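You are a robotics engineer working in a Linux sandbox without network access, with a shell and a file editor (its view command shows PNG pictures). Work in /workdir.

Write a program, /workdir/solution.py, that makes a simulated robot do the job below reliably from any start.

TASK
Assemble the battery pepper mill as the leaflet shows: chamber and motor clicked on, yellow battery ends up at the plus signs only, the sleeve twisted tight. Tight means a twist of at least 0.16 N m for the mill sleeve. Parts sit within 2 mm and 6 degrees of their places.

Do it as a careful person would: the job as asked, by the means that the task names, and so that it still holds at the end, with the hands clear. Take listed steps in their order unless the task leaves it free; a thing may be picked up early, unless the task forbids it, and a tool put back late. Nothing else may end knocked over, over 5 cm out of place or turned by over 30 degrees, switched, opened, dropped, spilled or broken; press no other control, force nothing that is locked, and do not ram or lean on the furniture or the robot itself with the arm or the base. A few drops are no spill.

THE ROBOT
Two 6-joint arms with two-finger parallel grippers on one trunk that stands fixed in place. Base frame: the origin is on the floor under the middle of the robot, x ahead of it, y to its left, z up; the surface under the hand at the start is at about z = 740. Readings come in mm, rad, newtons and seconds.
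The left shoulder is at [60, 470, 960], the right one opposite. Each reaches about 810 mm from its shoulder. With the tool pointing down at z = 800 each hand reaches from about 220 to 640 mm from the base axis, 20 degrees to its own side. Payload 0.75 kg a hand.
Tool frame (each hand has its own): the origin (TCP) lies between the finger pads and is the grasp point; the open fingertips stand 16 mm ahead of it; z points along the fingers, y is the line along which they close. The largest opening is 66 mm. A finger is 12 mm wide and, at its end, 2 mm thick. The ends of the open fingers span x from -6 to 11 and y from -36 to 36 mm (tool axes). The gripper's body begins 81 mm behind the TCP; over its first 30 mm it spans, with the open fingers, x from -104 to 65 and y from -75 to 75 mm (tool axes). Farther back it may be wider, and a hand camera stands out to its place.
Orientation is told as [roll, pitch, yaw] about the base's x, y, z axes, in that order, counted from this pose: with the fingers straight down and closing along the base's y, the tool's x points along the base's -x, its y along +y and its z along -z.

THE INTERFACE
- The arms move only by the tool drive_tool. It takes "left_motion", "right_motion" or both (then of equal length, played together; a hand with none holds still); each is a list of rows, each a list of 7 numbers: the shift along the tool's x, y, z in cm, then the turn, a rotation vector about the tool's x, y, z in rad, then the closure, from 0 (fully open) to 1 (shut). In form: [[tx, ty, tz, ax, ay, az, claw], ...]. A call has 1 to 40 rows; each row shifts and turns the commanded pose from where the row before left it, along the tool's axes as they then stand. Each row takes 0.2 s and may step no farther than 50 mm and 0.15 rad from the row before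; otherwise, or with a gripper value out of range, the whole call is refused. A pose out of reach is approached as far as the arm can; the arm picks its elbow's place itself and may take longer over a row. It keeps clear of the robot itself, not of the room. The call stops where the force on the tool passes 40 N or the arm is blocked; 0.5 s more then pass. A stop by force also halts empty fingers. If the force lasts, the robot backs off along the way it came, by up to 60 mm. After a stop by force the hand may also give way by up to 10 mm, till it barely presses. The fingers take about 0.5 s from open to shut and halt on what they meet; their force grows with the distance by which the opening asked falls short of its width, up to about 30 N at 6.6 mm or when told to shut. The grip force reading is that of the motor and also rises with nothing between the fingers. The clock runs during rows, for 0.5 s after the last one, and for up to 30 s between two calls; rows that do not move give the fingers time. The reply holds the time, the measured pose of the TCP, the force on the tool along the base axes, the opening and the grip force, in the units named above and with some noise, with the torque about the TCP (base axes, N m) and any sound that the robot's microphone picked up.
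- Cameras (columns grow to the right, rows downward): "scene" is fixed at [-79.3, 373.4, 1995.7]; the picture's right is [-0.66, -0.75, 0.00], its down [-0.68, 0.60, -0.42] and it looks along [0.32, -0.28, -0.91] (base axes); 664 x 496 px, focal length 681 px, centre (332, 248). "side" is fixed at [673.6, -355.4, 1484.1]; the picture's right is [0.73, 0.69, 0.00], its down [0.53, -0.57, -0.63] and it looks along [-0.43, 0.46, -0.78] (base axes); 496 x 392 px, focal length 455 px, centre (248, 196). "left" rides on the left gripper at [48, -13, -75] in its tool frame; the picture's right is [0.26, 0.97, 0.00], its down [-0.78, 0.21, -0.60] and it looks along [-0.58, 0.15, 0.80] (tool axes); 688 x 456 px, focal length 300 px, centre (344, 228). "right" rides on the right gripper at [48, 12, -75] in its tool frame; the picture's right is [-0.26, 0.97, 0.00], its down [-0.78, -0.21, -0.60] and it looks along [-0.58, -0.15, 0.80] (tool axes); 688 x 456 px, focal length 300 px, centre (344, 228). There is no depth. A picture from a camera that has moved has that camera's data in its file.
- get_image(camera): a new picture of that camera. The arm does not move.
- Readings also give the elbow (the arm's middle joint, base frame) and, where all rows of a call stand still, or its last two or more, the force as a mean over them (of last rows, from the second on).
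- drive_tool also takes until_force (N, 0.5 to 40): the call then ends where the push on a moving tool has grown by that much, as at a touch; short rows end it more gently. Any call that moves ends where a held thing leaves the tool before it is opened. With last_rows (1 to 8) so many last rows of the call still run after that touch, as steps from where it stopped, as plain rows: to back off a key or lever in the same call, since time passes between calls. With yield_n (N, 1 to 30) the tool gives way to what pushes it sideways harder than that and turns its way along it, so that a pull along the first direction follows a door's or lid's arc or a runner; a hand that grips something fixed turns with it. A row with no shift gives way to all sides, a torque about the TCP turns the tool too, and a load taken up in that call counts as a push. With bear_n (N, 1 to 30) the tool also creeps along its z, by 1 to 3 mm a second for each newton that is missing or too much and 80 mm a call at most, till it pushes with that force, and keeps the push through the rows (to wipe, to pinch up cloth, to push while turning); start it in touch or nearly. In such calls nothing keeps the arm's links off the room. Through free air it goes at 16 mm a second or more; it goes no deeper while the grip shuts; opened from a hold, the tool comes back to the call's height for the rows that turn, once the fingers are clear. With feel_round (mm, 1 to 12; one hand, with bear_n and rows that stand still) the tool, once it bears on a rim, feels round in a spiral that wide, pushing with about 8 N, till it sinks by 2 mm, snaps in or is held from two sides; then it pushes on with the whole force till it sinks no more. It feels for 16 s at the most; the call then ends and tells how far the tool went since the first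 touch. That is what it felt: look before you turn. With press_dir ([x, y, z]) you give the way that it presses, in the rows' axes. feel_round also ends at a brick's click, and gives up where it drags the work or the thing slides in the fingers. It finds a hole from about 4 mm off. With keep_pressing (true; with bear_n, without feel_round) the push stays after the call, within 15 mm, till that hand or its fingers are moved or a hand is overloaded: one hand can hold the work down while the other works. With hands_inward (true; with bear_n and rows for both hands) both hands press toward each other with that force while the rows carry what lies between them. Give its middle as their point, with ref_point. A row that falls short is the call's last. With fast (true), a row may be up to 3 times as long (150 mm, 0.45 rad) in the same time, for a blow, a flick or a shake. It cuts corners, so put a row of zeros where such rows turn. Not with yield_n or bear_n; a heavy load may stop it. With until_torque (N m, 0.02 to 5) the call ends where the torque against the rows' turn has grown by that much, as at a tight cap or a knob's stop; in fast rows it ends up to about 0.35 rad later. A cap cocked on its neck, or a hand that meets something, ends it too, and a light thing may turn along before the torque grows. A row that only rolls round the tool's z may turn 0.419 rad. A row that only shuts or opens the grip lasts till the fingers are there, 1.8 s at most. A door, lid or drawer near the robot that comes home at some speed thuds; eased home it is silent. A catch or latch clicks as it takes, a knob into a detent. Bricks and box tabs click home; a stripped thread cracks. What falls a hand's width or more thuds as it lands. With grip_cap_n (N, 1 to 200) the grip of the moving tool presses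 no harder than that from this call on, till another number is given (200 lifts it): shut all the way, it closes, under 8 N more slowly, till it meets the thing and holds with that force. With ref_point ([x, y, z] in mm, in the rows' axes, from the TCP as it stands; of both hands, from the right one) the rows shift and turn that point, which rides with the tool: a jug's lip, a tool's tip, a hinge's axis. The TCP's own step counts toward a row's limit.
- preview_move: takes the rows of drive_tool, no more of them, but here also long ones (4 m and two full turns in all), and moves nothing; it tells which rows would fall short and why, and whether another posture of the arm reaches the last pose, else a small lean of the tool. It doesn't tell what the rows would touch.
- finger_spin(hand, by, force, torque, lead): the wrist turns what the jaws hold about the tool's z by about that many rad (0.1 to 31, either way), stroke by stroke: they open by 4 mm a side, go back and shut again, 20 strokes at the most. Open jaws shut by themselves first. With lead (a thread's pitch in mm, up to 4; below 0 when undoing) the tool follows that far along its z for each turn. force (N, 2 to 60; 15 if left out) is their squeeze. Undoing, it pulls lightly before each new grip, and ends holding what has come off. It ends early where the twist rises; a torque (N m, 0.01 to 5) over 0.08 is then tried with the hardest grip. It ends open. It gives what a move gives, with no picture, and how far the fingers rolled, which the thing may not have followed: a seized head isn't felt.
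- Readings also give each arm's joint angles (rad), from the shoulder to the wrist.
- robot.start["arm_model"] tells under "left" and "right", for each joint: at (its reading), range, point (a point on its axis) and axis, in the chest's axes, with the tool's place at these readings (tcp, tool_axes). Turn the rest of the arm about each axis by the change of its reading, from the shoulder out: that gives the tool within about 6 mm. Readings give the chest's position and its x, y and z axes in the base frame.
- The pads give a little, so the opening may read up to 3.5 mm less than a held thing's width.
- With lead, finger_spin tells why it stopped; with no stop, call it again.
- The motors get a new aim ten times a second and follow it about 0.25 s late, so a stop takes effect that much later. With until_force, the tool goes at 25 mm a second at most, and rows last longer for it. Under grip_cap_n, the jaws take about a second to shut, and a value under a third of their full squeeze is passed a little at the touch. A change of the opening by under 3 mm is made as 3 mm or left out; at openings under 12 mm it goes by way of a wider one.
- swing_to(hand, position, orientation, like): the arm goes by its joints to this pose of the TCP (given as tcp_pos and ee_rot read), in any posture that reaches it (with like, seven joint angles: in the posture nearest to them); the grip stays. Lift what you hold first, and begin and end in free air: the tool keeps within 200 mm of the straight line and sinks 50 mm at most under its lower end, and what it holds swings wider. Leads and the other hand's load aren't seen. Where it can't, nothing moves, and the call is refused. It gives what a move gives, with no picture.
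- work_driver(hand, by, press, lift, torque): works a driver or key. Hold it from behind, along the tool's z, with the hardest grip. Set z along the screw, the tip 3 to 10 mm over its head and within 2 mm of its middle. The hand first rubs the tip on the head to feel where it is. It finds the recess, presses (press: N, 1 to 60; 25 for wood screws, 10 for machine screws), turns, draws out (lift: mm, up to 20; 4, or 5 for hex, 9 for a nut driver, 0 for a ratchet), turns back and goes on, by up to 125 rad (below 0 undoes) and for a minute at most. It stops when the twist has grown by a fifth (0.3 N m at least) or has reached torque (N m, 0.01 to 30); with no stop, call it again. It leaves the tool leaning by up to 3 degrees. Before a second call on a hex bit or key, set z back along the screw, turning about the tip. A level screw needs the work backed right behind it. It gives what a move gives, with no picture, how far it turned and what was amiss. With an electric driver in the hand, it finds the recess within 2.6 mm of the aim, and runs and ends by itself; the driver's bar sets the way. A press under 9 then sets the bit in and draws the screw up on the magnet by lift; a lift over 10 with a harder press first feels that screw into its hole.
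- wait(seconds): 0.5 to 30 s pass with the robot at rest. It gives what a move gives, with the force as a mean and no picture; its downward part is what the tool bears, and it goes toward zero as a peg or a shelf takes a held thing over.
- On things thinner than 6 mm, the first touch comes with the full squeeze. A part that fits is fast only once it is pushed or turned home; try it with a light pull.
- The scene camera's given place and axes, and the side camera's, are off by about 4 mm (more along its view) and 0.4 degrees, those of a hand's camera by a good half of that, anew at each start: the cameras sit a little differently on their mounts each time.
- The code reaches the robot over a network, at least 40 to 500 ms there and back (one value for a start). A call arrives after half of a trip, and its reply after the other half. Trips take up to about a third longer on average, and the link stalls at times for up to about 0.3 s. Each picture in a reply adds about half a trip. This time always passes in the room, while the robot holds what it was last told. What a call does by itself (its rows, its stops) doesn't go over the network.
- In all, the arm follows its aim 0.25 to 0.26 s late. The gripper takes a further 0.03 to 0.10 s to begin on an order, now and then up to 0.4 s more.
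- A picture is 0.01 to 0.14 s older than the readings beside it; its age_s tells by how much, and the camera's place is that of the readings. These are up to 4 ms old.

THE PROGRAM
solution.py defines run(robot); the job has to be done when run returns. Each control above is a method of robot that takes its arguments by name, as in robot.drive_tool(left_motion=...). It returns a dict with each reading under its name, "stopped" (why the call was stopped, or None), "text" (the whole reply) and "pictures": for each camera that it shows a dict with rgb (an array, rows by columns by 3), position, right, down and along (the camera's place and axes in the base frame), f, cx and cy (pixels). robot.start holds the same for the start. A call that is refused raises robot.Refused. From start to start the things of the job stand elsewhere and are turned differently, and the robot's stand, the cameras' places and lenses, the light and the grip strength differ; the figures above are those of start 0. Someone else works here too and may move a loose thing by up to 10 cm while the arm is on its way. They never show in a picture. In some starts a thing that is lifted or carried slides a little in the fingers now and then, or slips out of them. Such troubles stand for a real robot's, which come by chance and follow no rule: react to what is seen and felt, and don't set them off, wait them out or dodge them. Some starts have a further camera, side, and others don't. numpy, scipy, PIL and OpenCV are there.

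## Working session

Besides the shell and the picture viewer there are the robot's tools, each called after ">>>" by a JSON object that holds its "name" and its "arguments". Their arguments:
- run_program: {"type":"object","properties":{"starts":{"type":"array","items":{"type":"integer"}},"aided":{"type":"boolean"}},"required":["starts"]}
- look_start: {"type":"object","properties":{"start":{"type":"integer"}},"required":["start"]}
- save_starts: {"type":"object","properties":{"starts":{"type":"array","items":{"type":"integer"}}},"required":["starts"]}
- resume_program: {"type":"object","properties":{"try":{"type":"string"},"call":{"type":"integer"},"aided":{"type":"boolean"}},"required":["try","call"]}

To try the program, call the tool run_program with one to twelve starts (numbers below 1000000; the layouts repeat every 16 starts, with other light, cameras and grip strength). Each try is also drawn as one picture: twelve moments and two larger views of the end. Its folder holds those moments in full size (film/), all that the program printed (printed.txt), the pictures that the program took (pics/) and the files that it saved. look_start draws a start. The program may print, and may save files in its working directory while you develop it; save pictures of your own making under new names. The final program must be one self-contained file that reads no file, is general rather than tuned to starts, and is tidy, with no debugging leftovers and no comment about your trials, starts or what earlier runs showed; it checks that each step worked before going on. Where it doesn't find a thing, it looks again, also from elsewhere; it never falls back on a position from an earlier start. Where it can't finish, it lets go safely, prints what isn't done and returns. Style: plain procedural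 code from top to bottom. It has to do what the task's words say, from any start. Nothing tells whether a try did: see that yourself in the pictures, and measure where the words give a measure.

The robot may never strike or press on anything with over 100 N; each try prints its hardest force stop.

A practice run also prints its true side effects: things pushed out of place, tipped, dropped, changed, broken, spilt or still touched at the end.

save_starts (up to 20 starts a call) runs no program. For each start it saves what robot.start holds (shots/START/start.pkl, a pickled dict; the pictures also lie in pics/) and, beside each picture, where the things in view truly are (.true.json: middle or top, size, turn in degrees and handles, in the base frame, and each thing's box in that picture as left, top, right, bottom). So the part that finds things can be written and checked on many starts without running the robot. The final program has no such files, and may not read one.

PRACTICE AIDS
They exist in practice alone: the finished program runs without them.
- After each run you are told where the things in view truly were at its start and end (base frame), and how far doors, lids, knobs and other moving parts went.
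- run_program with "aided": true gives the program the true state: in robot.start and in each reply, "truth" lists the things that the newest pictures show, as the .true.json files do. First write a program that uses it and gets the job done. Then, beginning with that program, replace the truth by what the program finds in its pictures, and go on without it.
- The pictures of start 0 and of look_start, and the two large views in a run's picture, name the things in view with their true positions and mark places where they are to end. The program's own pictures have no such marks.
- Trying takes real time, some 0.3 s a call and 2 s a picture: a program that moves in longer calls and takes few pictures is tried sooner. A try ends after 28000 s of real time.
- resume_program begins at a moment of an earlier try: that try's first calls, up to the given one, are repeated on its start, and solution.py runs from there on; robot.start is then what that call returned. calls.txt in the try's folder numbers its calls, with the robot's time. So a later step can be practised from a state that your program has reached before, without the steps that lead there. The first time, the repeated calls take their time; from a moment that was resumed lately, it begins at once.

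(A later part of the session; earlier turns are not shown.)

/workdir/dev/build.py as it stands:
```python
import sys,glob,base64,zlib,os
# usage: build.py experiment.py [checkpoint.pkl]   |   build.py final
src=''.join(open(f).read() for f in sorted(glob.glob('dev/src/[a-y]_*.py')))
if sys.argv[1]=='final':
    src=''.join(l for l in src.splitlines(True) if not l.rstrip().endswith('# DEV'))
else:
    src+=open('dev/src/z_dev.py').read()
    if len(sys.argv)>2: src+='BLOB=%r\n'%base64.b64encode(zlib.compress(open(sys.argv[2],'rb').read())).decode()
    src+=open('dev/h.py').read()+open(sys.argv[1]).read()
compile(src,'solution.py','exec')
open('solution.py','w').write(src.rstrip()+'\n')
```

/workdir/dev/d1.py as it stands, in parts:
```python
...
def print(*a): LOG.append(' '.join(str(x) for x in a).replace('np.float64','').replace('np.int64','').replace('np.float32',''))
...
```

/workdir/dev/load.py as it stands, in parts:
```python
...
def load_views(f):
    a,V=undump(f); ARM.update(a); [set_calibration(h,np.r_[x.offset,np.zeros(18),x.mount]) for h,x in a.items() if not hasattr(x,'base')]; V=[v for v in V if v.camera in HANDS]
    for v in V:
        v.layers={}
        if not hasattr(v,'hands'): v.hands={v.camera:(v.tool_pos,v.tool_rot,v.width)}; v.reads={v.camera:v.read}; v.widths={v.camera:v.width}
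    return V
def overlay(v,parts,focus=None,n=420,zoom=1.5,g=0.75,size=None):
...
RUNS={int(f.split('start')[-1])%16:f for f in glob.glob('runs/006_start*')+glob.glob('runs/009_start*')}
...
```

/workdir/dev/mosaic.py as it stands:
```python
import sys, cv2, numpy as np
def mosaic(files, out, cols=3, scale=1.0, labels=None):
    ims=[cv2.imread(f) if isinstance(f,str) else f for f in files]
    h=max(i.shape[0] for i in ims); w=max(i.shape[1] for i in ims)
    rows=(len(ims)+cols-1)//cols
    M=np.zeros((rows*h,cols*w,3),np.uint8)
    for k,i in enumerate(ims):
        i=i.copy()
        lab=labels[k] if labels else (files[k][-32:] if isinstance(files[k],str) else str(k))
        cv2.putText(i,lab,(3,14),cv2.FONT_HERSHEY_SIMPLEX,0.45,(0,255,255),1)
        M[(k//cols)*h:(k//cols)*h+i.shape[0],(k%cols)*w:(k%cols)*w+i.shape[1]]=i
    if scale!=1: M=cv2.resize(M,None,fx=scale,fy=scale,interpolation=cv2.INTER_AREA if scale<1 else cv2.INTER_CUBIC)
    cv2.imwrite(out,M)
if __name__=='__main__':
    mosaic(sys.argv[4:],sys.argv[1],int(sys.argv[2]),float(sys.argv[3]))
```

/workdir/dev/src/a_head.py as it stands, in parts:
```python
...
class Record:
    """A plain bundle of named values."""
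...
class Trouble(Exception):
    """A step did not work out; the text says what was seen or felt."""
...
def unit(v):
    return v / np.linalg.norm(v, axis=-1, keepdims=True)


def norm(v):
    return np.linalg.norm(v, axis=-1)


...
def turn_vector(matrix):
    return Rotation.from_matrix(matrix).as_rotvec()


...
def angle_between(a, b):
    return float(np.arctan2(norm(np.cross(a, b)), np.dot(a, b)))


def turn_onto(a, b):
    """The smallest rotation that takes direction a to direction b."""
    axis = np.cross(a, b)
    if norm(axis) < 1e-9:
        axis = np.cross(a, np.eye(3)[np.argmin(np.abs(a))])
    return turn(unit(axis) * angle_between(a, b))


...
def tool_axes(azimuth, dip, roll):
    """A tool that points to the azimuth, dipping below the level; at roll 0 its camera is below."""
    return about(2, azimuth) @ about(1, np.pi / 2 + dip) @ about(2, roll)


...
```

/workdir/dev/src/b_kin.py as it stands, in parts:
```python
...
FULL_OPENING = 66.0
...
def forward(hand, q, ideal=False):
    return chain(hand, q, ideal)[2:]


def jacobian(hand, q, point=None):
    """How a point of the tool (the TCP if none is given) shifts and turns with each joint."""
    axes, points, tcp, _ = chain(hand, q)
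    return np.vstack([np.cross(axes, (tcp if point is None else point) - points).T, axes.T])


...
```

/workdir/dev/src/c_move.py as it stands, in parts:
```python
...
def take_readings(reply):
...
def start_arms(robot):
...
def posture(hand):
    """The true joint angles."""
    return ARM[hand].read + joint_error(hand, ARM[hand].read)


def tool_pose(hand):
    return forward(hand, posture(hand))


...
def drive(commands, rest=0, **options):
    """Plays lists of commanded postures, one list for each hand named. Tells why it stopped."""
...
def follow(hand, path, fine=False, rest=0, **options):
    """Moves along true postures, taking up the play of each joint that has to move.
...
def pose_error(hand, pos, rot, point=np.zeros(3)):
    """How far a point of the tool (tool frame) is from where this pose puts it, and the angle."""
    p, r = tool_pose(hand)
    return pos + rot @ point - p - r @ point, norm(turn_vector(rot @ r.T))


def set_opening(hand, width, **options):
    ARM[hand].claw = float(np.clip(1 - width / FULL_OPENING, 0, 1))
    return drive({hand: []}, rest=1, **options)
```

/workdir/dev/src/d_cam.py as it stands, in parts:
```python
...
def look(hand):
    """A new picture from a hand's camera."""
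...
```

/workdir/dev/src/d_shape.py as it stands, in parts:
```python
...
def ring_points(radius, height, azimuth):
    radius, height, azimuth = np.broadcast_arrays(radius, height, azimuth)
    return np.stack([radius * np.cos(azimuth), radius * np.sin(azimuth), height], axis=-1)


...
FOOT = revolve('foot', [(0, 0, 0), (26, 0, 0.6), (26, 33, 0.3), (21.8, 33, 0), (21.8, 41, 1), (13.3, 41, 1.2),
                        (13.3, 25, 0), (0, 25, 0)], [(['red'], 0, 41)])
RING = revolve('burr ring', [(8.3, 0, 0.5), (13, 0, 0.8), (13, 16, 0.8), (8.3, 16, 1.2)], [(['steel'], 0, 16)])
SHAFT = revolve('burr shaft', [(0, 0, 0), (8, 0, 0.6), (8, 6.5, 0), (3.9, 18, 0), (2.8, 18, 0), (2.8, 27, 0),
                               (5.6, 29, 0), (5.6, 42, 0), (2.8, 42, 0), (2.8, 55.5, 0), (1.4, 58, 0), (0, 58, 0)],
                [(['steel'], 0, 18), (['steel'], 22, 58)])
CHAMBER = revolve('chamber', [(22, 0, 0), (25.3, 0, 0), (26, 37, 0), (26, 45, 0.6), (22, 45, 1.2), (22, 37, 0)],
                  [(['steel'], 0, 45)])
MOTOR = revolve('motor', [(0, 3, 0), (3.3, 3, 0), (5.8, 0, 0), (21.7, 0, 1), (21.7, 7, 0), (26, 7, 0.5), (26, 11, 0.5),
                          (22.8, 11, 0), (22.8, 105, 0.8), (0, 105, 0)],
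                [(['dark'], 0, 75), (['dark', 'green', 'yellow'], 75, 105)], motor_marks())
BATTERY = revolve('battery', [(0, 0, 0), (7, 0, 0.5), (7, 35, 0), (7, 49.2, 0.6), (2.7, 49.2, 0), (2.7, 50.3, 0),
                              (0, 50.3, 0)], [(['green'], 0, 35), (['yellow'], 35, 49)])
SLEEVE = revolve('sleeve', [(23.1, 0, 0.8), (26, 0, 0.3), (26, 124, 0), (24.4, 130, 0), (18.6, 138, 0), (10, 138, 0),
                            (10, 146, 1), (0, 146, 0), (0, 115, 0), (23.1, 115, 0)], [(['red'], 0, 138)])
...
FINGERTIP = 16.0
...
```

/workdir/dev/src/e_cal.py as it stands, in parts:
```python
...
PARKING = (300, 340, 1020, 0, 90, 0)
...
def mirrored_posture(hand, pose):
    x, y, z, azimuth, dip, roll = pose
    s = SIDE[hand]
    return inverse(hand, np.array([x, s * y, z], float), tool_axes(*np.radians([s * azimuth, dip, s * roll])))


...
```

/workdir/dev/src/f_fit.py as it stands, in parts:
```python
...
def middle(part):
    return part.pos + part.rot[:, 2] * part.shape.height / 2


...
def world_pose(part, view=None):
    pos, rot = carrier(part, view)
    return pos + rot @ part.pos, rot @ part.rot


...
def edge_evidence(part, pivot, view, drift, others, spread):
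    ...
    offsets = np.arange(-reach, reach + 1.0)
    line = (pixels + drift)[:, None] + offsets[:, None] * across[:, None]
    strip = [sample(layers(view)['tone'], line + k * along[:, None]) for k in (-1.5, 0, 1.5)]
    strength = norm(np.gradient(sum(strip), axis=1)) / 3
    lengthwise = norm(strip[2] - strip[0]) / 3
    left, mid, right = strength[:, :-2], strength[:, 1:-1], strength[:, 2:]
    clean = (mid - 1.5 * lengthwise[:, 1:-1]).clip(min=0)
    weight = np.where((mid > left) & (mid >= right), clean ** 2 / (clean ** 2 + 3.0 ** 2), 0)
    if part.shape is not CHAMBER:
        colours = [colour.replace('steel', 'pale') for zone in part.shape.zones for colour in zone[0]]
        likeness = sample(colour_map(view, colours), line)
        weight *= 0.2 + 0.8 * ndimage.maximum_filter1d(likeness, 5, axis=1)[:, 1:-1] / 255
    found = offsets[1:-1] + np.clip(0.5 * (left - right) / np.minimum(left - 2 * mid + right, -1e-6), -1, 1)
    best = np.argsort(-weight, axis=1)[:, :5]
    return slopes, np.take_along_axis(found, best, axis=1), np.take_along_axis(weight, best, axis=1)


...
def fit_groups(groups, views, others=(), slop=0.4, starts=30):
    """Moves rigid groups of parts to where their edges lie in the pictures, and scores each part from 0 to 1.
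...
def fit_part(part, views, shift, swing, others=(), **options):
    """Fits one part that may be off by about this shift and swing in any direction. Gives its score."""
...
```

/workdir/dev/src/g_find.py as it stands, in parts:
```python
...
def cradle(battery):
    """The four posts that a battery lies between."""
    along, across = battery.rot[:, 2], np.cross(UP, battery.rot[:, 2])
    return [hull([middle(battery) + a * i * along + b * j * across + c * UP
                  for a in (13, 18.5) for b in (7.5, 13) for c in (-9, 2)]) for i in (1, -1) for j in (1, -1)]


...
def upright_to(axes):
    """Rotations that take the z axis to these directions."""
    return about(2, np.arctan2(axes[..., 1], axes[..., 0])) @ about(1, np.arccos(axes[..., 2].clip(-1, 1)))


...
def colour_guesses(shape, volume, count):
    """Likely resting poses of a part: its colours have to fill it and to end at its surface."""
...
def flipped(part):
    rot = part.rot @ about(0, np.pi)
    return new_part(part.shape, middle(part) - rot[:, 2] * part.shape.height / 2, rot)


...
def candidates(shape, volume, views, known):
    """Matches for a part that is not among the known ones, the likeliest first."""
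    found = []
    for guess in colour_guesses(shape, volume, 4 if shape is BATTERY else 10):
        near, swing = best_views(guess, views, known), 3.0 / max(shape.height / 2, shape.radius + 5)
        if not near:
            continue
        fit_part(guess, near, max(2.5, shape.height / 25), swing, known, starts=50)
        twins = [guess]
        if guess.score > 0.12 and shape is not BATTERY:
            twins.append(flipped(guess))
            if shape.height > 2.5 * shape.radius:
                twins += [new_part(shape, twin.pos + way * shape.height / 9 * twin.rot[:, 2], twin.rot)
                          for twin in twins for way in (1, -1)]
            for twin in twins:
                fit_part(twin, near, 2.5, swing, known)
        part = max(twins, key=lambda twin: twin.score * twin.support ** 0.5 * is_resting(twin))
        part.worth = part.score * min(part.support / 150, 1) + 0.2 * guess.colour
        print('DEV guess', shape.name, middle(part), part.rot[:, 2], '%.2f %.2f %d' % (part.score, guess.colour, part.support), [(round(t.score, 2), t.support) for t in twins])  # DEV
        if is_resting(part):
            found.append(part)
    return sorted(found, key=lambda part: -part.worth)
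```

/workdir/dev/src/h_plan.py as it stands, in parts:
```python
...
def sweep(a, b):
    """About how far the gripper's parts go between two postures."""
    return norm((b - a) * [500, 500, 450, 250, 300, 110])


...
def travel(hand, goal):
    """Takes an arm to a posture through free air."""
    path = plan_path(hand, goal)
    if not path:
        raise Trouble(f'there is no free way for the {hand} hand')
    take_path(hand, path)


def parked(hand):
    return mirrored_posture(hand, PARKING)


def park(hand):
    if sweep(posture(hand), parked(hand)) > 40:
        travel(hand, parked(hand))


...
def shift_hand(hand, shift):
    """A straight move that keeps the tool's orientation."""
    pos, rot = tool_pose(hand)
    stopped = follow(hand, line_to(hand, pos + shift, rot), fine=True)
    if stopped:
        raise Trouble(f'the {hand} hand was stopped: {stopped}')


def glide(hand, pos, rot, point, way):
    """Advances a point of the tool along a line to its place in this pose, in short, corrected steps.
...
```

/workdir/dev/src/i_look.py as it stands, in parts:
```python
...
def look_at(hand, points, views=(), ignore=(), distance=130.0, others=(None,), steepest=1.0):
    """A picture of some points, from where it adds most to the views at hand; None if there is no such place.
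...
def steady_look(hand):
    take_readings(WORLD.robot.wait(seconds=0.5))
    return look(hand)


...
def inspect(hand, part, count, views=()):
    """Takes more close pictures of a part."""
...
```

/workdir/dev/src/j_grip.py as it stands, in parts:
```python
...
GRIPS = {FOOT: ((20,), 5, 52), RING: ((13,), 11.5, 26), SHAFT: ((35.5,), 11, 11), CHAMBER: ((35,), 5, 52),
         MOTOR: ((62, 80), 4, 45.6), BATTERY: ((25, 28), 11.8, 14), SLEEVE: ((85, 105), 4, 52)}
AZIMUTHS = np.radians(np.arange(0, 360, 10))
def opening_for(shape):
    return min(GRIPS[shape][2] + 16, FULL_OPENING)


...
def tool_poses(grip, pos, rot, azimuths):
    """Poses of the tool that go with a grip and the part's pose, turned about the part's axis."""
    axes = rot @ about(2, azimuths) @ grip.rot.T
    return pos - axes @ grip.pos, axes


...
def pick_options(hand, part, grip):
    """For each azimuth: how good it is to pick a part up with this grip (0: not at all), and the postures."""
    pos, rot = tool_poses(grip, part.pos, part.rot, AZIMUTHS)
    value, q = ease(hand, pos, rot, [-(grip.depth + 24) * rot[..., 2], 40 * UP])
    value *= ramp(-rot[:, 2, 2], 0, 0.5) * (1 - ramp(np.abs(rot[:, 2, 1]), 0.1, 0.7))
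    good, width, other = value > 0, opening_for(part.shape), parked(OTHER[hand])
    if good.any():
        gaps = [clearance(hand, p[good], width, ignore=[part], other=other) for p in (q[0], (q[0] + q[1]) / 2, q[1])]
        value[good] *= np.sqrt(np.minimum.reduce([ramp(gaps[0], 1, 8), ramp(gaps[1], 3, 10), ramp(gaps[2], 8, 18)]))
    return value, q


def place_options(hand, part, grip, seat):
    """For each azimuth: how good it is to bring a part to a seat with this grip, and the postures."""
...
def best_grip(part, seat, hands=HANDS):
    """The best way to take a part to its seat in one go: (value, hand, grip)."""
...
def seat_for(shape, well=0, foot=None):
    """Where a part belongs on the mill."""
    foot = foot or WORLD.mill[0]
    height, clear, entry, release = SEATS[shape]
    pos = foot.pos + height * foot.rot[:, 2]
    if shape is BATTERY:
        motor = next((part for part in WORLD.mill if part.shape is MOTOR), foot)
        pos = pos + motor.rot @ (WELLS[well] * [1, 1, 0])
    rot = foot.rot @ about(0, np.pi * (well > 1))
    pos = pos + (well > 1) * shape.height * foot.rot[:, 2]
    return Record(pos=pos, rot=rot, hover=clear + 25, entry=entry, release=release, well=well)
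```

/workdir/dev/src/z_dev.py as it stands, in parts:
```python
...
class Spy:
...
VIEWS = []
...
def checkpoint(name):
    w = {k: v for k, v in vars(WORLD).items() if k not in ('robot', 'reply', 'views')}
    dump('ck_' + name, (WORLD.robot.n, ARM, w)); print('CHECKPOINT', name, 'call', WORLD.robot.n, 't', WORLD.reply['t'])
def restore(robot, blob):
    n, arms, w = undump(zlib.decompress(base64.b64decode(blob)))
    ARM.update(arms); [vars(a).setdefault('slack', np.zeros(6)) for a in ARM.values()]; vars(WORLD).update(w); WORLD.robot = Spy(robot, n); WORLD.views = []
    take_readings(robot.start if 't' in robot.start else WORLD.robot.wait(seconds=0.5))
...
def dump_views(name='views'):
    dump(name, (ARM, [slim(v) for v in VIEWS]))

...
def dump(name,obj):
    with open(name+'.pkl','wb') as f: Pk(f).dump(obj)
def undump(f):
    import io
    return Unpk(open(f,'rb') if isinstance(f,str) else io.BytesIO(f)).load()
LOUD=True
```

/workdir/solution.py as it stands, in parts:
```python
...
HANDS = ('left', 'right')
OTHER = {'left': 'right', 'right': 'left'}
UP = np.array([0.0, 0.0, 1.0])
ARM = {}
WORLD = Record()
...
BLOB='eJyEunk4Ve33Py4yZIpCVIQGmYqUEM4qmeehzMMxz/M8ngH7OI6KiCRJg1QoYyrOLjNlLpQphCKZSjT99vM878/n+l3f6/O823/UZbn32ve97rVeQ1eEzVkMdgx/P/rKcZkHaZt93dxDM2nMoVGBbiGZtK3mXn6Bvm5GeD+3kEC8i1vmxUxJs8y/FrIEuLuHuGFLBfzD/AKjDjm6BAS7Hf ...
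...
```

```bash
cd /workdir; python3 - <<'E'
p='dev/src/g_find.py'; s=open(p).read()
s=s.replace("colour_guesses(shape, volume, 4 if shape is BATTERY else 10)","colour_guesses(shape, volume, 24)")
s=s.replace("""            found.append(part)
""","""            found.append(part)
            if part.worth > (0.78 if shape is RING else 0.52):
                break
""")
open(p,'w').write(s)
E
export OMP_NUM_THREADS=1; (python3 dev/d1.py 0 1 2 3 4 5 6 7 > /tmp/a.txt 2>&1 &  python3 dev/d1.py 8 9 10 11 12 13 14 15 > /tmp/b.txt 2>&1; wait); cat /tmp/a.txt /tmp/b.txt | sed 's/|ery[^|]*//g;s/\/0\.[0-9]*//g'
cat > dev/g1.py <<'E'
exec(open('dev/load.py').read())
def setup(s):
    n,a,w=undump('dev/cal/%d.pkl'%s); ARM.update(a); vars(WORLD).update(w)
    parts,WORLD.floor,WORLD.stands=undump('dev/cal/f%d.pkl'%s)
    for i,p in enumerate(parts):
        if p.shape is RING and p.rot[2,2]<0: parts[i]=flipped(p)
    WORLD.parts=parts; WORLD.posts=[h for p in parts if p.shape is BATTERY for h in cradle(p)]
    WORLD.mill=[p for p in parts if p.shape is FOOT]; WORLD.reply={'t':0}
    for h in HANDS: ARM[h].read=parked(h); ARM[h].width=66
if __name__=='__main__':
  for s in map(int,sys.argv[1:]):
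    setup(s); t=time.time(); out='L%d foot %s'%(s,WORLD.mill[0].pos[:2].round()); well=0
    for k in [RING,SHAFT,CHAMBER,MOTOR]+[BATTERY]*4+[SLEEVE]:
        seat=seat_for(k,well if k is BATTERY else 0); well+=k is BATTERY
        P=[p for p in WORLD.parts if p.shape is k and p not in WORLD.mill][0]
        v,h,g=best_grip(P,seat)
        out+='|%s %.2f %s'%(k.name[-3:],v,'%s%d'%(h[0],round(np.degrees(g.lean))) if g else '--')
        P.pos,P.rot=seat.pos,seat.rot; WORLD.mill.append(P)
    print(out,'t%.0f'%(time.time()-t),flush=True)
E
(python3 dev/g1.py 0 1 2 3 4 5 6 7 > /tmp/a.txt 2>&1 &  python3 dev/g1.py 8 9 10 11 12 13 14 15 > /tmp/b.txt 2>&1; wait); cat /tmp/a.txt /tmp/b.txt
```

```text
L0 st2 t4 |eve 1 0.67 90|oot 1 0.81 1|tor 0 0.65 91|ing 1 0.82 179|ber 1 0.72 0|aft 1 0.52 0 t11
L1 st2 t4 |eve 1 0.72 90|oot 1 0.84 0|tor 1 0.62 91|ing 0 0.75 180|ber 1 0.69 0|aft 1 0.51 0 t15
L2 st1 t4 |eve 2 0.71 90|oot 2 0.85 1|tor 2 0.61 91|ing 4 0.85 179|ber 3 0.71 0|aft 2 0.53 1 t11
L3 st2 t4 |eve 2 0.74 99|oot 2 0.84 1|tor 3 0.65 92|ing 1 0.77 179|ber 2 0.75 0|aft 2 0.58 0 t13
L4 st1 t4 |eve 1 0.56 89|oot 1 0.81 1|tor 1 0.63 97|ing 1 0.75 180|ber 1 0.64 0|aft 1 0.53 0 t18
L5 st1 t4 |eve 1 0.66 90|oot 1 0.76 0|tor 2 0.52 91|ing 1 0.69 177|ber 2 0.61 20|aft 1 0.44 1 t17
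L6 st1 t4 |eve 2 0.68 90|oot 1 0.82 1|tor 3 0.59 98|ing 4 0.74 148|ber 3 0.64 0|aft 2 0.54 0 t13
L7 st1 t4 |eve 4 0.57 90|oot 1 0.83 0|tor 3 0.52 91|ing 1 0.81 153|ber 2 0.62 20|aft 1 0.49 0 t13
L8 st1 t4 |eve 2 0.65 90|oot 1 0.84 1|tor 2 0.54 97|ing 1 0.75 178|ber 1 0.77 13|aft 1 0.43 0 t19
L9 st1 t4 |eve 2 0.65 89|oot 1 0.78 1|tor 5 0.51 98|ing 3 0.74 179|ber 3 0.66 0|aft 2 0.54 1 t15
L10 st2 t4 |eve 2 0.57 90|oot 2 0.83 0|tor 4 0.63 89|ing 2 0.83 179|ber 3 0.50 7|aft 2 0.59 0 t16
L11 st1 t4 |eve 1 0.60 90|oot 1 0.80 1|tor 2 0.54 92|ing 0 0.78 2|ber 1 0.67 0|aft 1 0.51 0 t17
L12 st1 t4 |eve 2 0.62 90|oot 2 0.84 1|tor 1 0.60 92|ing 4 0.90 177|ber 3 0.69 1|aft 3 0.57 91 t11
L13 st1 t4 |eve 4 0.66 90|oot 2 0.84 1|tor 2 0.61 92|ing 4 0.86 148|ber 3 0.72 0|aft 2 0.49 1 t18
L14 st1 t4 |eve 4 0.58 90|oot 1 0.82 1|tor 1 0.62 91|ing 4 0.81 178|ber 4 0.71 0|aft 2 0.53 1 t11
L15 st1 t4 |eve 1 0.61 0|oot 1 0.83 1|tor 1 0.67 91|ing 2 0.89 150|ber 1 0.73 0|aft 1 0.46 0 t15
L0 foot [369. 134.]|ing 0.65 l0|aft 1.00 l0|ber 1.00 l0|tor 0.84 l90|ery 0.31 l90|ery 0.33 r90|ery 0.04 l90|ery 0.10 r90|eve 0.87 r75 t7
L1 foot [469. 132.]|ing 0.17 l30|aft 0.97 l15|ber 1.00 l0|tor 0.84 l90|ery 0.14 l90|ery 0.17 r90|ery 0.00 --|ery 0.04 r90|eve 0.01 l105 t5
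L2 foot [397.  44.]|ing 0.64 l0|aft 0.99 l0|ber 0.97 l15|tor 0.84 l90|ery 0.23 r90|ery 0.00 --|ery 0.00 --|ery 0.06 r90|eve 0.84 r90 t6
L3 foot [474. 202.]|ing 0.14 l30|aft 1.00 l0|ber 1.00 l0|tor 0.21 l90|ery 0.00 --|ery 0.02 r90|ery 0.04 l90|ery 0.00 --|eve 0.00 -- t4
L4 foot [507. 113.]|ing 0.48 l15|aft 0.95 l30|ber 0.97 l15|tor 0.57 l90|ery 0.09 r90|ery 0.24 r90|ery 0.00 --|ery 0.01 r90|eve 0.10 r60 t4
L5 foot [496.  47.]|ing 0.37 l15|aft 0.95 l30|ber 0.95 l30|tor 0.74 l90|ery 0.25 r90|ery 0.33 r90|ery 0.00 --|ery 0.05 r90|eve 0.68 r90 t5
L6 foot [372.  83.]|ing 0.67 l0|aft 1.00 l0|ber 1.00 l0|tor 0.84 l90|ery 0.29 r90|ery 0.23 r90|ery 0.00 l105|ery 0.08 r90|eve 0.91 r45 t7
L7 foot [429.  -6.]|ing 0.43 l15|aft 0.95 r30|ber 0.95 l30|tor 0.23 l90|ery 0.29 r90|ery 0.36 r90|ery 0.00 --|ery 0.11 r90|eve 0.90 r45 t6
L8 foot [408.  74.]|ing 0.65 l0|aft 1.00 l0|ber 0.97 l15|tor 0.82 l75|ery 0.04 l105|ery 0.24 r90|ery 0.00 --|ery 0.09 r90|eve 0.65 r90 t6
L9 foot [503.  25.]|ing 0.26 l30|aft 0.95 l30|ber 0.95 l30|tor 0.86 l75|ery 0.25 r90|ery 0.30 r90|ery 0.00 --|ery 0.07 r90|eve 0.04 r105 t5
L10 foot [387. 167.]|ing 0.65 l0|aft 1.00 l0|ber 1.00 l0|tor 0.71 l45|ery 0.18 r90|ery 0.31 r90|ery 0.09 l90|ery 0.00 r90|eve 0.78 r75 t8
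L11 foot [448. 130.]|ing 0.65 l0|aft 1.00 l0|ber 1.00 l0|tor 0.92 l45|ery 0.22 r90|ery 0.31 r90|ery 0.00 --|ery 0.05 r90|eve 0.84 r75 t6
L12 foot [407.  28.]|ing 0.50 l15|aft 0.00 --|ber 0.97 l15|tor 0.00 --|ery 0.27 r90|ery 0.28 r90|ery 0.00 --|ery 0.06 r90|eve 0.87 r75 t6
L13 foot [481.  74.]|ing 0.53 l15|aft 0.97 l15|ber 0.97 l15|tor 0.85 l60|ery 0.27 r90|ery 0.34 r90|ery 0.00 --|ery 0.06 r90|eve 0.57 r90 t5
L14 foot [408.  86.]|ing 0.67 l0|aft 0.95 l30|ber 1.00 l0|tor 0.09 l105|ery 0.23 r90|ery 0.26 r90|ery 0.00 --|ery 0.06 r90|eve 0.84 r90 t6
L15 foot [488. 142.]|ing 0.31 l30|aft 1.00 l0|ber 1.00 l0|tor 0.84 l90|ery 0.00 --|ery 0.00 --|ery 0.00 --|ery 0.00 --|eve 0.85 l60 t5
```

```bash
cd /workdir; python3 - <<'E'
p='dev/src/j_grip.py'; s=open(p).read()
s=s.replace("pos, rot = tool_poses(grip, part.pos, part.rot, AZIMUTHS)","pos, rot = tool_poses(grip, part.pos, upright_to(part.rot[:, 2]), AZIMUTHS)")
open(p,'w').write(s)
E
cat > dev/src/k_pick.py <<'E'
# ---------------------------------------------------------------- picking up

SURE = 0.3
IN_HAND = np.array([2.5, 0.5, 2.5, 0.025, 0.1, 0.025])


def others_than(*parts):
    return [part for part in WORLD.parts if part not in parts]


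def shows(view, part):
    """Whether a picture shows a part where it is taken to be."""
    copy = Record(**vars(part))
    return fit_part(copy, [view], 1.5, 0.02, others_than(part)) > SURE


def locate(part, views, shift, swing):
    """Fits a loose part to new pictures of it; the last one has to show it."""
    fit_part(part, views, shift, swing, WORLD.parts)
    if not views or not shows(views[-1], part):
        WORLD.parts.remove(part)
        raise Trouble(f'the {part.shape.name} is not where it was')


def aligned(like, axis, target):
    """The tool axes nearest to some that lay a direction of the tool frame along a target direction."""
    return turn_onto(like @ axis, target) @ like


def close_on(hand, shape):
    set_opening(hand, 0.0)
    take_readings(WORLD.robot.wait(seconds=0.5))
    print('DEV closed', shape.name, ARM[hand].width, WORLD.reply[hand + '_gripper_force'])  # DEV
    return -4.5 < ARM[hand].width - GRIPS[shape][2] < 2.5


def take_over(hand, part):
    """Notes that a part now moves with a hand, centred between its fingers."""
    (origin, frame), (pos, rot) = tool_pose(hand), world_pose(part)
    pos, rot = (pos - origin) @ frame, frame.T @ rot
    along = (np.array([0, 0, GRIPS[part.shape][1]]) - pos) @ rot[:, 2]
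    pinch, level = (pos + along * rot[:, 2]) * [1, 0, 1], unit(rot[:, 2] * [1, 0, 1])
    part.pos, part.rot = pinch - along * level, aligned(rot, UP, level)
    part.hand, ARM[hand].held = hand, part


def check_hold(hand):
    """Looks how the part lies in the hand."""
    part, view = ARM[hand].held, steady_look(hand)
    for scale in (1, 2.5):
        copy = Record(**vars(part))
        fit_groups([([copy], IN_HAND * [scale, 1, scale, 1, scale, 1])], [view], others_than(part), starts=60)
        if copy.score > SURE and ARM[hand].width > GRIPS[part.shape][2] - 5:
            part.pos, part.rot = copy.pos, copy.rot
            return view
    raise Trouble(f'the {part.shape.name} is not held as it should be')


def pick(hand, part, grip, views):
    """Takes a part up from where it lies."""
    value, q = pick_options(hand, part, grip)
    best = (value - sweep(q[1], posture(hand)) / 20000)
    best = np.nanargmax(np.where(value > 0, best, -9))
    set_opening(hand, opening_for(part.shape))
    travel(hand, q[1, best])
    locate(part, views + [steady_look(hand)], 1.5, 0.03)
    rot = aligned(forward(hand, q[0, best])[1], grip.rot[:, 2], part.rot[:, 2])
    short = glide(hand, part.pos - rot @ grip.pos, rot, np.zeros(3), rot[:, 2])
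    if short > 2.5 or not close_on(hand, part.shape):
        set_opening(hand, opening_for(part.shape))
        shift_hand(hand, -(grip.depth + 24) * rot[:, 2])
        raise Trouble(f'the fingers did not get hold of the {part.shape.name}')
    take_over(hand, part)
    shift_hand(hand, 45 * UP)
    check_hold(hand)


E
cat > dev/src/l_place.py <<'E'
# ---------------------------------------------------------------- putting on

ON_TABLE = np.array([2.0, 2.0, 1.0, 0.01, 0.01, 0.001])


def lower_end(part, seat):
    """The middle of the end of a held part that goes in first, in the tool frame."""
    return part.pos + (seat.rot[2, 2] < 0) * part.shape.height * part.rot[:, 2]


def pose_over(part, seat, height, like):
    """The tool's pose that has the held part this high over its seat."""
    rot = aligned(like, part.rot[:, 2], seat.rot[:, 2])
    return seat.pos + height * WORLD.mill[0].rot[:, 2] - rot @ part.pos, rot


def junction(part, seat):
    """Points round the opening that a part goes into, and round the part's end as it hovers there."""
    base = seat.pos - (seat.rot[2, 2] < 0) * part.shape.height * UP
    radius = max(part.shape.radius, 13) + 1.5
    return np.concatenate([base + ring_points(radius, height, AZIMUTHS[::3])
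                           for height in (seat.clear + 1, seat.clear + 14)])


def measure(hand, views, scale=1.0):
    """Fits the held part and the mill to the same pictures."""
    part = ARM[hand].held
    mill_spread = ON_TABLE * scale
    if part.shape is BATTERY:
        mill_spread[5] = 0.04 * scale
    doubt = fit_groups([([part], IN_HAND * scale), (WORLD.mill, mill_spread)], views, WORLD.parts)
    return doubt


def line_up(hand, part, well):
    """Brings the held part to just over its opening, measuring with both hands' cameras."""
    seat, helper = seat_for(part.shape, well), OTHER[hand]
    part.depth = FINGERTIP - (part.pos + part.shape.skin @ part.rot.T)[:, 2].min()
    value, q = place_options(hand, part, part, seat)
    if value.max() <= 0:
        raise Trouble(f'the {part.shape.name} cannot be brought to the mill as it is held')
    best = np.nanargmax(np.where(value > 0, value - sweep(q[1], posture(hand)) / 20000, -9))
    like = forward(hand, q[0, best])[1]
    travel(hand, q[1, best])
    own = check_hold(hand)
    side = look_at(helper, junction(part, seat), [own], [part], 120.0, q[:, best], steepest=0.7)
    measure(hand, [view for view in (side, steady_look(hand)) if view], 1.5)
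    for attempt in range(4):
        seat = seat_for(part.shape, well)
        goal = pose_over(part, seat, seat.clear + 5, like)
        if attempt and norm(pose_error(hand, *goal, lower_end(part, seat))[0][:2]) < 1.0:
            break
        if attempt:
            shift_hand(hand, 6 * UP)
        glide(hand, *goal, lower_end(part, seat), -UP)
        measure(hand, [steady_look(helper), look(hand)], 0.5)
    return like


def heard(word):
    return word in str(WORLD.reply.get('sound', WORLD.reply['text'])).lower()


def press(hand, point, most):
    """Presses straight down with a point of the tool, harder and harder, until it clicks; then eases off."""
    arm, (pos, rot) = ARM[hand], tool_pose(hand)
    jac = jacobian(hand, posture(hand), pos + rot @ point)
    yielding, load, clicked = -jac[2] / STIFFNESS, 0, False
    for change in [4] * int(most / 4):
        miss = pose_error(hand, pos, rot, point)[0]
        back = np.linalg.solve(jac, np.r_[miss[:2], np.zeros(4)])
        stopped = drive({hand: [arm.command + change * yielding + back]}, rest=2)
        load += change
        print('DEV press', load, (-pose_error(hand, pos, rot, point)[0]).round(1), np.degrees(turn_vector(tool_pose(hand)[1] @ rot.T)).round(1), arm.force, arm.moment)  # DEV
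        clicked = heard('click')
        if stopped:
            return clicked
        if clicked:
            break
    drive({hand: [arm.command - load * yielding]}, rest=2)
    print('DEV eased', (-pose_error(hand, pos, rot, point)[0]).round(1), arm.force)  # DEV
    return clicked


def let_go(hand):
    """Opens the fingers and draws them away from the part."""
    part, arm = ARM[hand].held, ARM[hand]
    depth = FINGERTIP - (part.pos + part.shape.skin @ part.rot.T)[:, 2].min()
    set_opening(hand, min(GRIPS[part.shape][2] + 8, FULL_OPENING))
    (part.pos, part.rot), part.hand, arm.held = world_pose(part), None, None
    take_readings(WORLD.robot.wait(seconds=0.5))
    pos, rot = tool_pose(hand)
    glide(hand, pos - (depth + 20) * rot[:, 2], rot, np.zeros(3), -rot[:, 2])


def put_on(hand, part, well):
    like = line_up(hand, part, well)
    seat = seat_for(part.shape, well)
    tip = lower_end(part, seat)
    clicks = part.shape in (CHAMBER, MOTOR)
    short = glide(hand, *pose_over(part, seat, seat.release - 2.0 * clicks, like), tip, -UP)
    print('DEV short', short, ARM[hand].force)  # DEV
    if clicks:
        print('DEV click', press(hand, tip, 36))  # DEV
    let_go(hand)


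E
sed -i 's/return Record(pos=pos, rot=rot, hover=clear + 25, entry=entry/return Record(pos=pos, rot=rot, clear=clear, hover=clear + 25, entry=entry/' dev/src/j_grip.py
cat > dev/h.py <<'E'
def T(az,dip,roll): return tool_axes(*np.radians([az,dip,roll]))
def snap(c,tag):
    v=look(c); v.tag=tag; print('pic',len(VIEWS)-1,c,tag,v.n); return v
def state(tag=''):
    print('STATE',tag,'t',WORLD.reply['t'],[(p.shape.name,middle(p).round(1).tolist()) for p in WORLD.mill])
def guarded(f):
    def g(robot):
        try: f(robot)
        except Exception: print(traceback.format_exc())
        dump_views()
    return g
E
python3 - <<'E'
exec(open('/workdir/dev/load.py').read())
for s in range(16):
    n,a,w=undump('dev/cal/%d.pkl'%s)
    parts,w['floor'],w['stands']=undump('dev/cal/f%d.pkl'%s)
    for i,p in enumerate(parts):
        if p.shape is RING and p.rot[2,2]<0: parts[i]=flipped(p)
    w['parts']=parts; w['posts']=[h for p in parts if p.shape is BATTERY for h in cradle(p)]; w['mill']=[p for p in parts if p.shape is FOOT]
    dump('dev/cal/s%d'%s,(n,a,w)); print(s,RUNS[s],n,end='; ')
E
cat > dev/e7.py <<'E'
def step(shape,well=0):
    seat=seat_for(shape,well)
    part=[p for p in WORLD.parts if p.shape is shape and p not in WORLD.mill][0]
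    v,hand,grip=best_grip(part,seat); print('STEP',shape.name,hand,v,np.degrees(grip.lean),WORLD.reply['t'])
    park(OTHER[hand])
    views=inspect(hand,part,2); locate(part,views,2.0,0.1)
    pick(hand,part,grip,views)
    put_on(hand,part,well)
    seat=seat_for(shape,well); part.pos,part.rot=seat.pos,aligned(part.rot,UP,seat.rot[:,2])
    vs=[steady_look(OTHER[hand]),look(hand)]
    fit_groups([([part],np.array([1,1,4,.03,.03,.01])),(WORLD.mill,ON_TABLE)],vs,WORLD.parts)
    seat=seat_for(shape,well); print('off seat',part.pos-seat.pos,np.degrees(angle_between(part.rot[:,2],seat.rot[:,2])))
    part.pos,part.rot=seat.pos,aligned(part.rot,UP,seat.rot[:,2]); WORLD.mill.append(part)
    take_readings(WORLD.robot.wait(seconds=0.5)); checkpoint(shape.name[-4:]+str(well)); state()
@guarded
def run(robot):
    global LOUD; LOUD=2
    restore(robot,BLOB)
    for k in (RING,SHAFT,CHAMBER,MOTOR): step(k)
E
python3 dev/build.py dev/e7.py dev/cal/s0.pkl; tail -3 runs/006_start0/calls.txt | cut -c1-200
```

```text
0 runs/006_start0 57; 1 runs/009_start17 56; 2 runs/009_start18 56; 3 runs/009_start19 56; 4 runs/009_start20 56; 5 runs/009_start21 56; 6 runs/006_start6 57; 7 runs/006_start7 57; 8 runs/009_start8 56; 9 runs/006_start9 57; 10 runs/009_start10 56; 11 runs/009_start11 56; 12 runs/006_start12 57; 13 runs/009_start13 56; 14 runs/009_start14 56; 15 runs/006_start15 57; 55 72.3 s drive_tool
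56 72.5 s get_image
57 98.5 s wait
```

>>> {"name": "resume_program", "arguments": {"try": "runs/006_start0", "call": 57}}

```text
start 0: the program ran to its end; ended at 125 s after 23 calls; force stops 0; side effects: mill ring is still touched; picture: runs/011_start0/film.png
truly, at the start (base frame, mm): mill foot middle [371.0, 133.0, 760.0], turned -82.0 degrees; burr ring middle [425.0, 332.0, 758.0], turned 138.0 degrees; burr shaft middle [440.0, 98.0, 769.0], turned -61.0 degrees; battery middle [305.0, -5.0, 757.0], turned -95.0 degrees; battery middle [301.0, -51.0, 757.0], turned -95.0 degrees; battery middle [296.0, -97.0, 757.0], turned -95.0 degrees; battery middle [292.0, -143.0, 757.0], turned -95.0 degrees; pepper chamber middle [394.0, 264.0, 772.0], turned -75.0 degrees; motor unit middle [269.0, 162.0, 764.0], turned 60.0 degrees; mill sleeve middle [430.0, -88.0, 776.0], turned -155.0 degrees; grinder parts board middle [343.0, 349.0, 745.0], turned -109.0 degrees; battery parts board middle [348.0, -78.0, 749.0], turned -95.0 degrees; leaflet middle [635.0, 142.0, 873.0], turned -87.0 degrees; milk chocolate middle [295.0, -355.0, 748.0], turned -87.0 degrees; mint chocolate middle [220.0, -355.0, 748.0], turned -93.0 degrees; marshmallow pack middle [380.0, -352.0, 752.0], turned -94.0 degrees
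truly, at the end (base frame, mm): mill foot middle [371.0, 133.0, 760.0], turned -82.0 degrees; burr ring middle [423.0, 333.0, 799.0], turned 138.0 degrees; burr shaft middle [440.0, 98.0, 769.0], turned -61.0 degrees; battery middle [305.0, -5.0, 757.0], turned -95.0 degrees; battery middle [301.0, -51.0, 757.0], turned -95.0 degrees; battery middle [296.0, -97.0, 757.0], turned -95.0 degrees; battery middle [292.0, -143.0, 757.0], turned -95.0 degrees; pepper chamber middle [394.0, 264.0, 772.0], turned -75.0 degrees; motor unit middle [269.0, 162.0, 764.0], turned 60.0 degrees; mill sleeve middle [430.0, -88.0, 776.0], turned -155.0 degrees; grinder parts board middle [343.0, 349.0, 745.0], turned -109.0 degrees; milk chocolate middle [295.0, -355.0, 748.0], turned -87.0 degrees; leaflet middle [635.0, 142.0, 873.0], turned -87.0 degrees; marshmallow pack middle [380.0, -352.0, 752.0], turned -94.0 degrees; mint chocolate middle [220.0, -355.0, 748.0], turned -93.0 degrees; brown pizza box left front ear middle [259.0, -452.0, 741.0], turned to -0.0 degrees (shut 90.0, open 0.0)
truly, parts that move: brown pizza box left front ear turns from 90 (shut) to 0 (open) degrees: -0 at the start, -0 to -0 on the way, -0 at the end; brown pizza box left side turns from 90 (shut) to 0 (open) degrees: 0 at the start, 0 to 0 on the way, 0 at the end
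```

```bash
cd /workdir; cat runs/011_start0/log.txt | cut -c1-230
```

```text
STEP burr ring left 0.6527729955393047 0.0 98.5
DEV arrived left 1 [-3.8 -1.6  2.4] 0.7 [  3. -10.   8.  11.   5.  -9.] [ 0.46  0.63  1.63 -0.21  1.19  1.09] [-1.  1. -1. -1. -1.  1.]
DEV arrived left 2 [-1.4 -4.4 -1.1] 0.8 [ 5.  5. -1. 15.  0. -3.] [ 0.26  0.64  1.62  0.21  1.19 -1.07] [-1.  1.  1. -1. -1. -1.]
DEV fit [('burr ring', 0.52, 280)] [[-0.2, -0.4, 0.2, 0.0, 1.8, -0.0]] [-0.3  0.5]
DEV fit [('burr ring', 0.41, 146)] [[-0.1, -0.1, -0.2, -0.2, 0.0, 0.0]] []
DEV arrived left 2 [-2.2 -2.8  2.4] 0.4 [ 6. -8.  3.  7.  5. -3.] [ 0.36  0.41  1.93  0.01  0.81 -1.57] [-1.  1.  1.  1. -1.  1.]
DEV fit [('burr ring', 0.51, 402)] [[-0.0, 0.0, -0.1, -0.1, 0.1, 0.0]] [-0.2  0.6 -0.2  0.1]
DEV fit [('burr ring', 0.47, 123)] [[-0.1, -0.1, -0.3, -0.1, 0.1, 0.0]] []
DEV glide 31.9 [ 2.7  1.7 -0. ] 0.0 [ 2.9 -1.4  5.3] [-1.  1.  1.  1. -1.  1.]
DEV glide 21.7 [ 2.3 -0.2 -0. ] 0.0 [-8.7  3.2  3.2] [-0.6  0.6 -0.8 -1.  -1.   0.1]
DEV glide 15.3 [-1.3  0.3  0. ] 0.0 [ 2.7 -0.3  4.3] [ 0.4  0.7  1.  -1.   0.2  1. ]
DEV glide 10.4 [-0.3 -1.1  0. ] 0.0 [ 2.6 -0.9  3.6] [ 1.   1.   0.1  1.   1.  -1. ]
DEV glide 5.1 [ 1.6 -1.3 -0. ] 0.0 [-8.9  3.9  3. ] [ 1.   0.6 -1.   1.  -1.  -0.5]
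DEV glide 0.8 [-0.3 -0.1  0. ] 0.0 [ 2.3 -0.5  3.6] [ 0.8  0.5  1.   1.  -0.2 -1. ]
DEV glide -3.5 [ 0.1 -0.2 -0. ] 0.0 [ 2.4 -0.9  3.8] [ 0.7  0.6  0.5  1.   1.  -1. ]
DEV closed burr ring 24.6 30.5
DEV fit [('burr ring', 0.27, 125)] [[-0.5, -0.0, 0.3, -0.1, -0.5, -0.0]] []
DEV fit [('burr ring', 0.27, 126)] [[-0.6, 0.0, 0.4, -0.1, -0.6, -0.0]] []
Traceback (most recent call last):
  File "solution.py", line 1710, in g
    try: f(robot)
         ~^^^^^^^
  File "solution.py", line 1732, in run
    for k in (RING,SHAFT,CHAMBER,MOTOR): step(k)
                                         ~~~~^^^
  File "solution.py", line 1720, in step
    pick(hand,part,grip,views)
    ~~~~^^^^^^^^^^^^^^^^^^^^^^
  File "solution.py", line 1542, in pick
    check_hold(hand)
    ~~~~~~~~~~^^^^^^
  File "solution.py", line 1523, in check_hold
    raise Trouble(f'the {part.shape.name} is not held as it should be')
<run_path>.Trouble: the burr ring is not held as it should be
```

```bash
cd /workdir; cat >> dev/h.py <<'E'
_fit_groups=fit_groups
FITS=[]
def fit_groups(groups,views,*a,**k):
    r=_fit_groups(groups,views,*a,**k)
    if LOUD: FITS.append(([Record(**vars(p)) for g,_ in groups for p in g],[VIEWS.index(v) for v in views if v in VIEWS]))
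    return r
_dump_views=dump_views
def dump_views():
    _dump_views(); dump('fits',FITS)
E
cat > dev/sf.py <<'E'
# show fits: run index[:viewpos] ...
exec(open('dev/load.py').read())
run=glob.glob('runs/%s*'%sys.argv[1])[0]; V=load_views(run+'/views.pkl'); F=undump(run+'/fits.pkl'); ims=[]; labs=[]
if len(sys.argv)==2:
    for i,(P,vs) in enumerate(F): print(i,P[0].shape.name,len(P),round(float(P[0].score),2),vs,end=' | ')
    sys.exit()
import os
for a in sys.argv[2:]:
    P,vs=F[int(a.split(':')[0])]
    for k in ([vs[int(a.split(':')[1])]] if ':' in a else vs):
        ims.append(overlay(V[k],P,n=int(os.environ.get('N',370)),zoom=float(os.environ.get('Z',1.6)))); labs.append('%s v%d %s'%(a,k,V[k].camera))
mosaic(ims,'dev/m1.png',min(len(ims),int(os.environ.get('C',3))),labels=labs)
E
python3 - <<'E'
exec(open('/workdir/dev/load.py').read())
V=load_views('runs/011_start0/views.pkl')
ims=[cv2.resize(v.rgb[100:330,200:490,::-1],None,fx=1.8,fy=1.8,interpolation=cv2.INTER_CUBIC) for v in V[-2:]]
mosaic(ims,'dev/m1.png',2)
E
```

```text
(no output)
```

View /workdir/dev/m1.png

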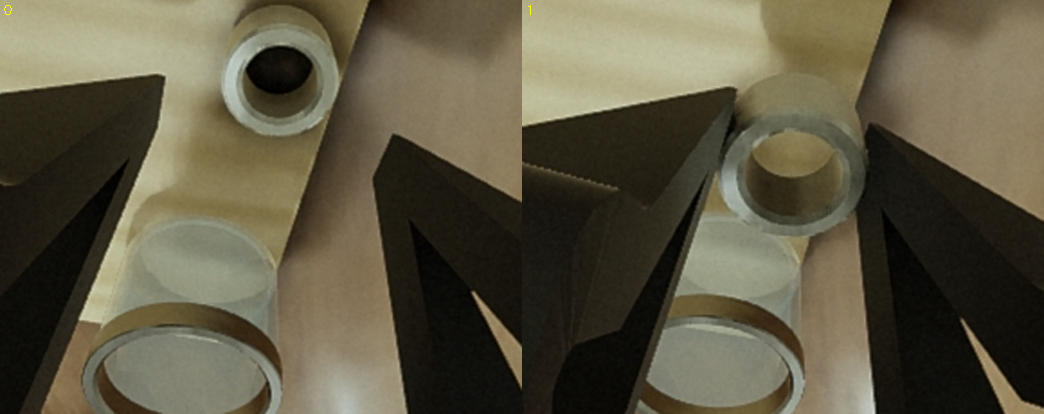

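```bash
cd /workdir; python3 - <<'E'
p='dev/src/f_fit.py'; s=open(p).read()
s=s.replace("""    if part.shape is not CHAMBER:
        colours = [colour.replace('steel', 'pale') for zone in part.shape.zones for colour in zone[0]]
""","""    colours = [colour for zone in part.shape.zones for colour in zone[0]]
    if 'steel' not in colours:
""")
open(p,'w').write(s)
E
cat > dev/e8.py <<'E'
@guarded
def run(robot):
    start_arms(Spy(robot)); rec=[]
    follow('right',[mirrored_posture('right',PARKING)])
    for hand in HANDS:
      for pose in [(380,130,900,0,90,0),(480,120,890,-40,65,30),(400,110,940,-60,5,180),(330,300,880,0,90,90)]:
        q=mirrored_posture(hand,pose)
        if np.isnan(q).any(): print('no ik',pose); continue
        follow(hand,[q],rest=2); arm=ARM[hand]; seq=[]
        stepq=np.array([.002,.005,.003,.003,.003,.004])
        for i in range(44):
            ph=(i+np.array([0,0,3,6,9,4]))%22
            d=np.where(ph<11,1,-1)*stepq
            if i in (15,16,17,36): d=d*0
            drive({hand:[arm.command+d]})
            tau=jacobian(hand,arm.read).T@np.r_[arm.force,1000*arm.moment]
            seq.append(np.r_[arm.command,arm.read,tau,WORLD.reply['t']])
        rec.append((hand,pose,np.array(seq)))
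      follow(hand,[mirrored_posture(hand,PARKING)])
    dump('rec',rec)
E
python3 dev/build.py dev/e8.py
export OMP_NUM_THREADS=1; (python3 dev/d1.py 0 1 2 3 4 5 6 7 > /tmp/a.txt 2>&1 &  python3 dev/d1.py 8 9 10 11 12 13 14 15 > /tmp/b.txt 2>&1; wait); cat /tmp/a.txt /tmp/b.txt | sed 's/|ery[^|]*//g;s/|eve.*|ing/ing/'
```

```text
L0 st2 t5 ing 1 0.87/0.00 179|ber 1 0.72/0.00 0|aft 1 0.62/0.00 0 t11
L1 st2 t4 ing 0 0.86/0.00 179|ber 1 0.69/0.00 0|aft 1 0.61/0.00 1 t11
L2 st1 t4 ing 4 0.88/0.00 179|ber 3 0.71/0.00 0|aft 2 0.58/0.00 1 t10
L3 st2 t4 ing 1 0.85/0.00 179|ber 2 0.75/0.00 0|aft 2 0.66/0.00 0 t11
L4 st1 t4 ing 1 0.84/0.00 179|ber 1 0.64/0.24 0|aft 1 0.68/0.00 0 t16
L5 st1 t4 ing 1 0.76/0.44 178|ber 2 0.61/0.24 20|aft 1 0.55/0.00 0 t15
L6 st1 t4 ing 5 0.51/0.43 21|ber 3 0.64/0.00 0|aft 2 0.60/0.00 1 t13
L7 st1 t4 ing 1 0.85/0.00 153|ber 2 0.62/0.00 20|aft 1 0.60/0.00 0 t10
L8 st1 t4 ing 1 0.83/0.00 178|ber 1 0.77/0.26 13|aft 1 0.65/0.00 0 t11
L9 st1 t4 ing 3 0.80/0.00 179|ber 3 0.66/0.26 0|aft 2 0.67/0.00 1 t12
L10 st2 t4 ing 2 0.86/0.00 178|ber 3 0.50/0.23 7|aft 2 0.66/0.00 0 t16
L11 st1 t4 ing 0 0.82/0.00 178|ber 1 0.67/0.00 0|aft 0 0.59/0.00 0 t13
L12 st1 t4 ing 4 0.94/0.00 2|ber 3 0.69/0.29 1|aft 3 0.60/0.00 91 t11
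L13 st1 t4 ing 4 0.87/0.34 149|ber 3 0.72/0.30 0|aft 2 0.60/0.22 0 t14
L14 st1 t4 ing 4 0.87/0.00 179|ber 4 0.71/0.00 0|aft 2 0.66/0.00 0 t10
L15 st1 t4 ing 2 0.91/0.29 150|ber 1 0.73/0.00 0|aft 1 0.62/0.00 0 t11
```

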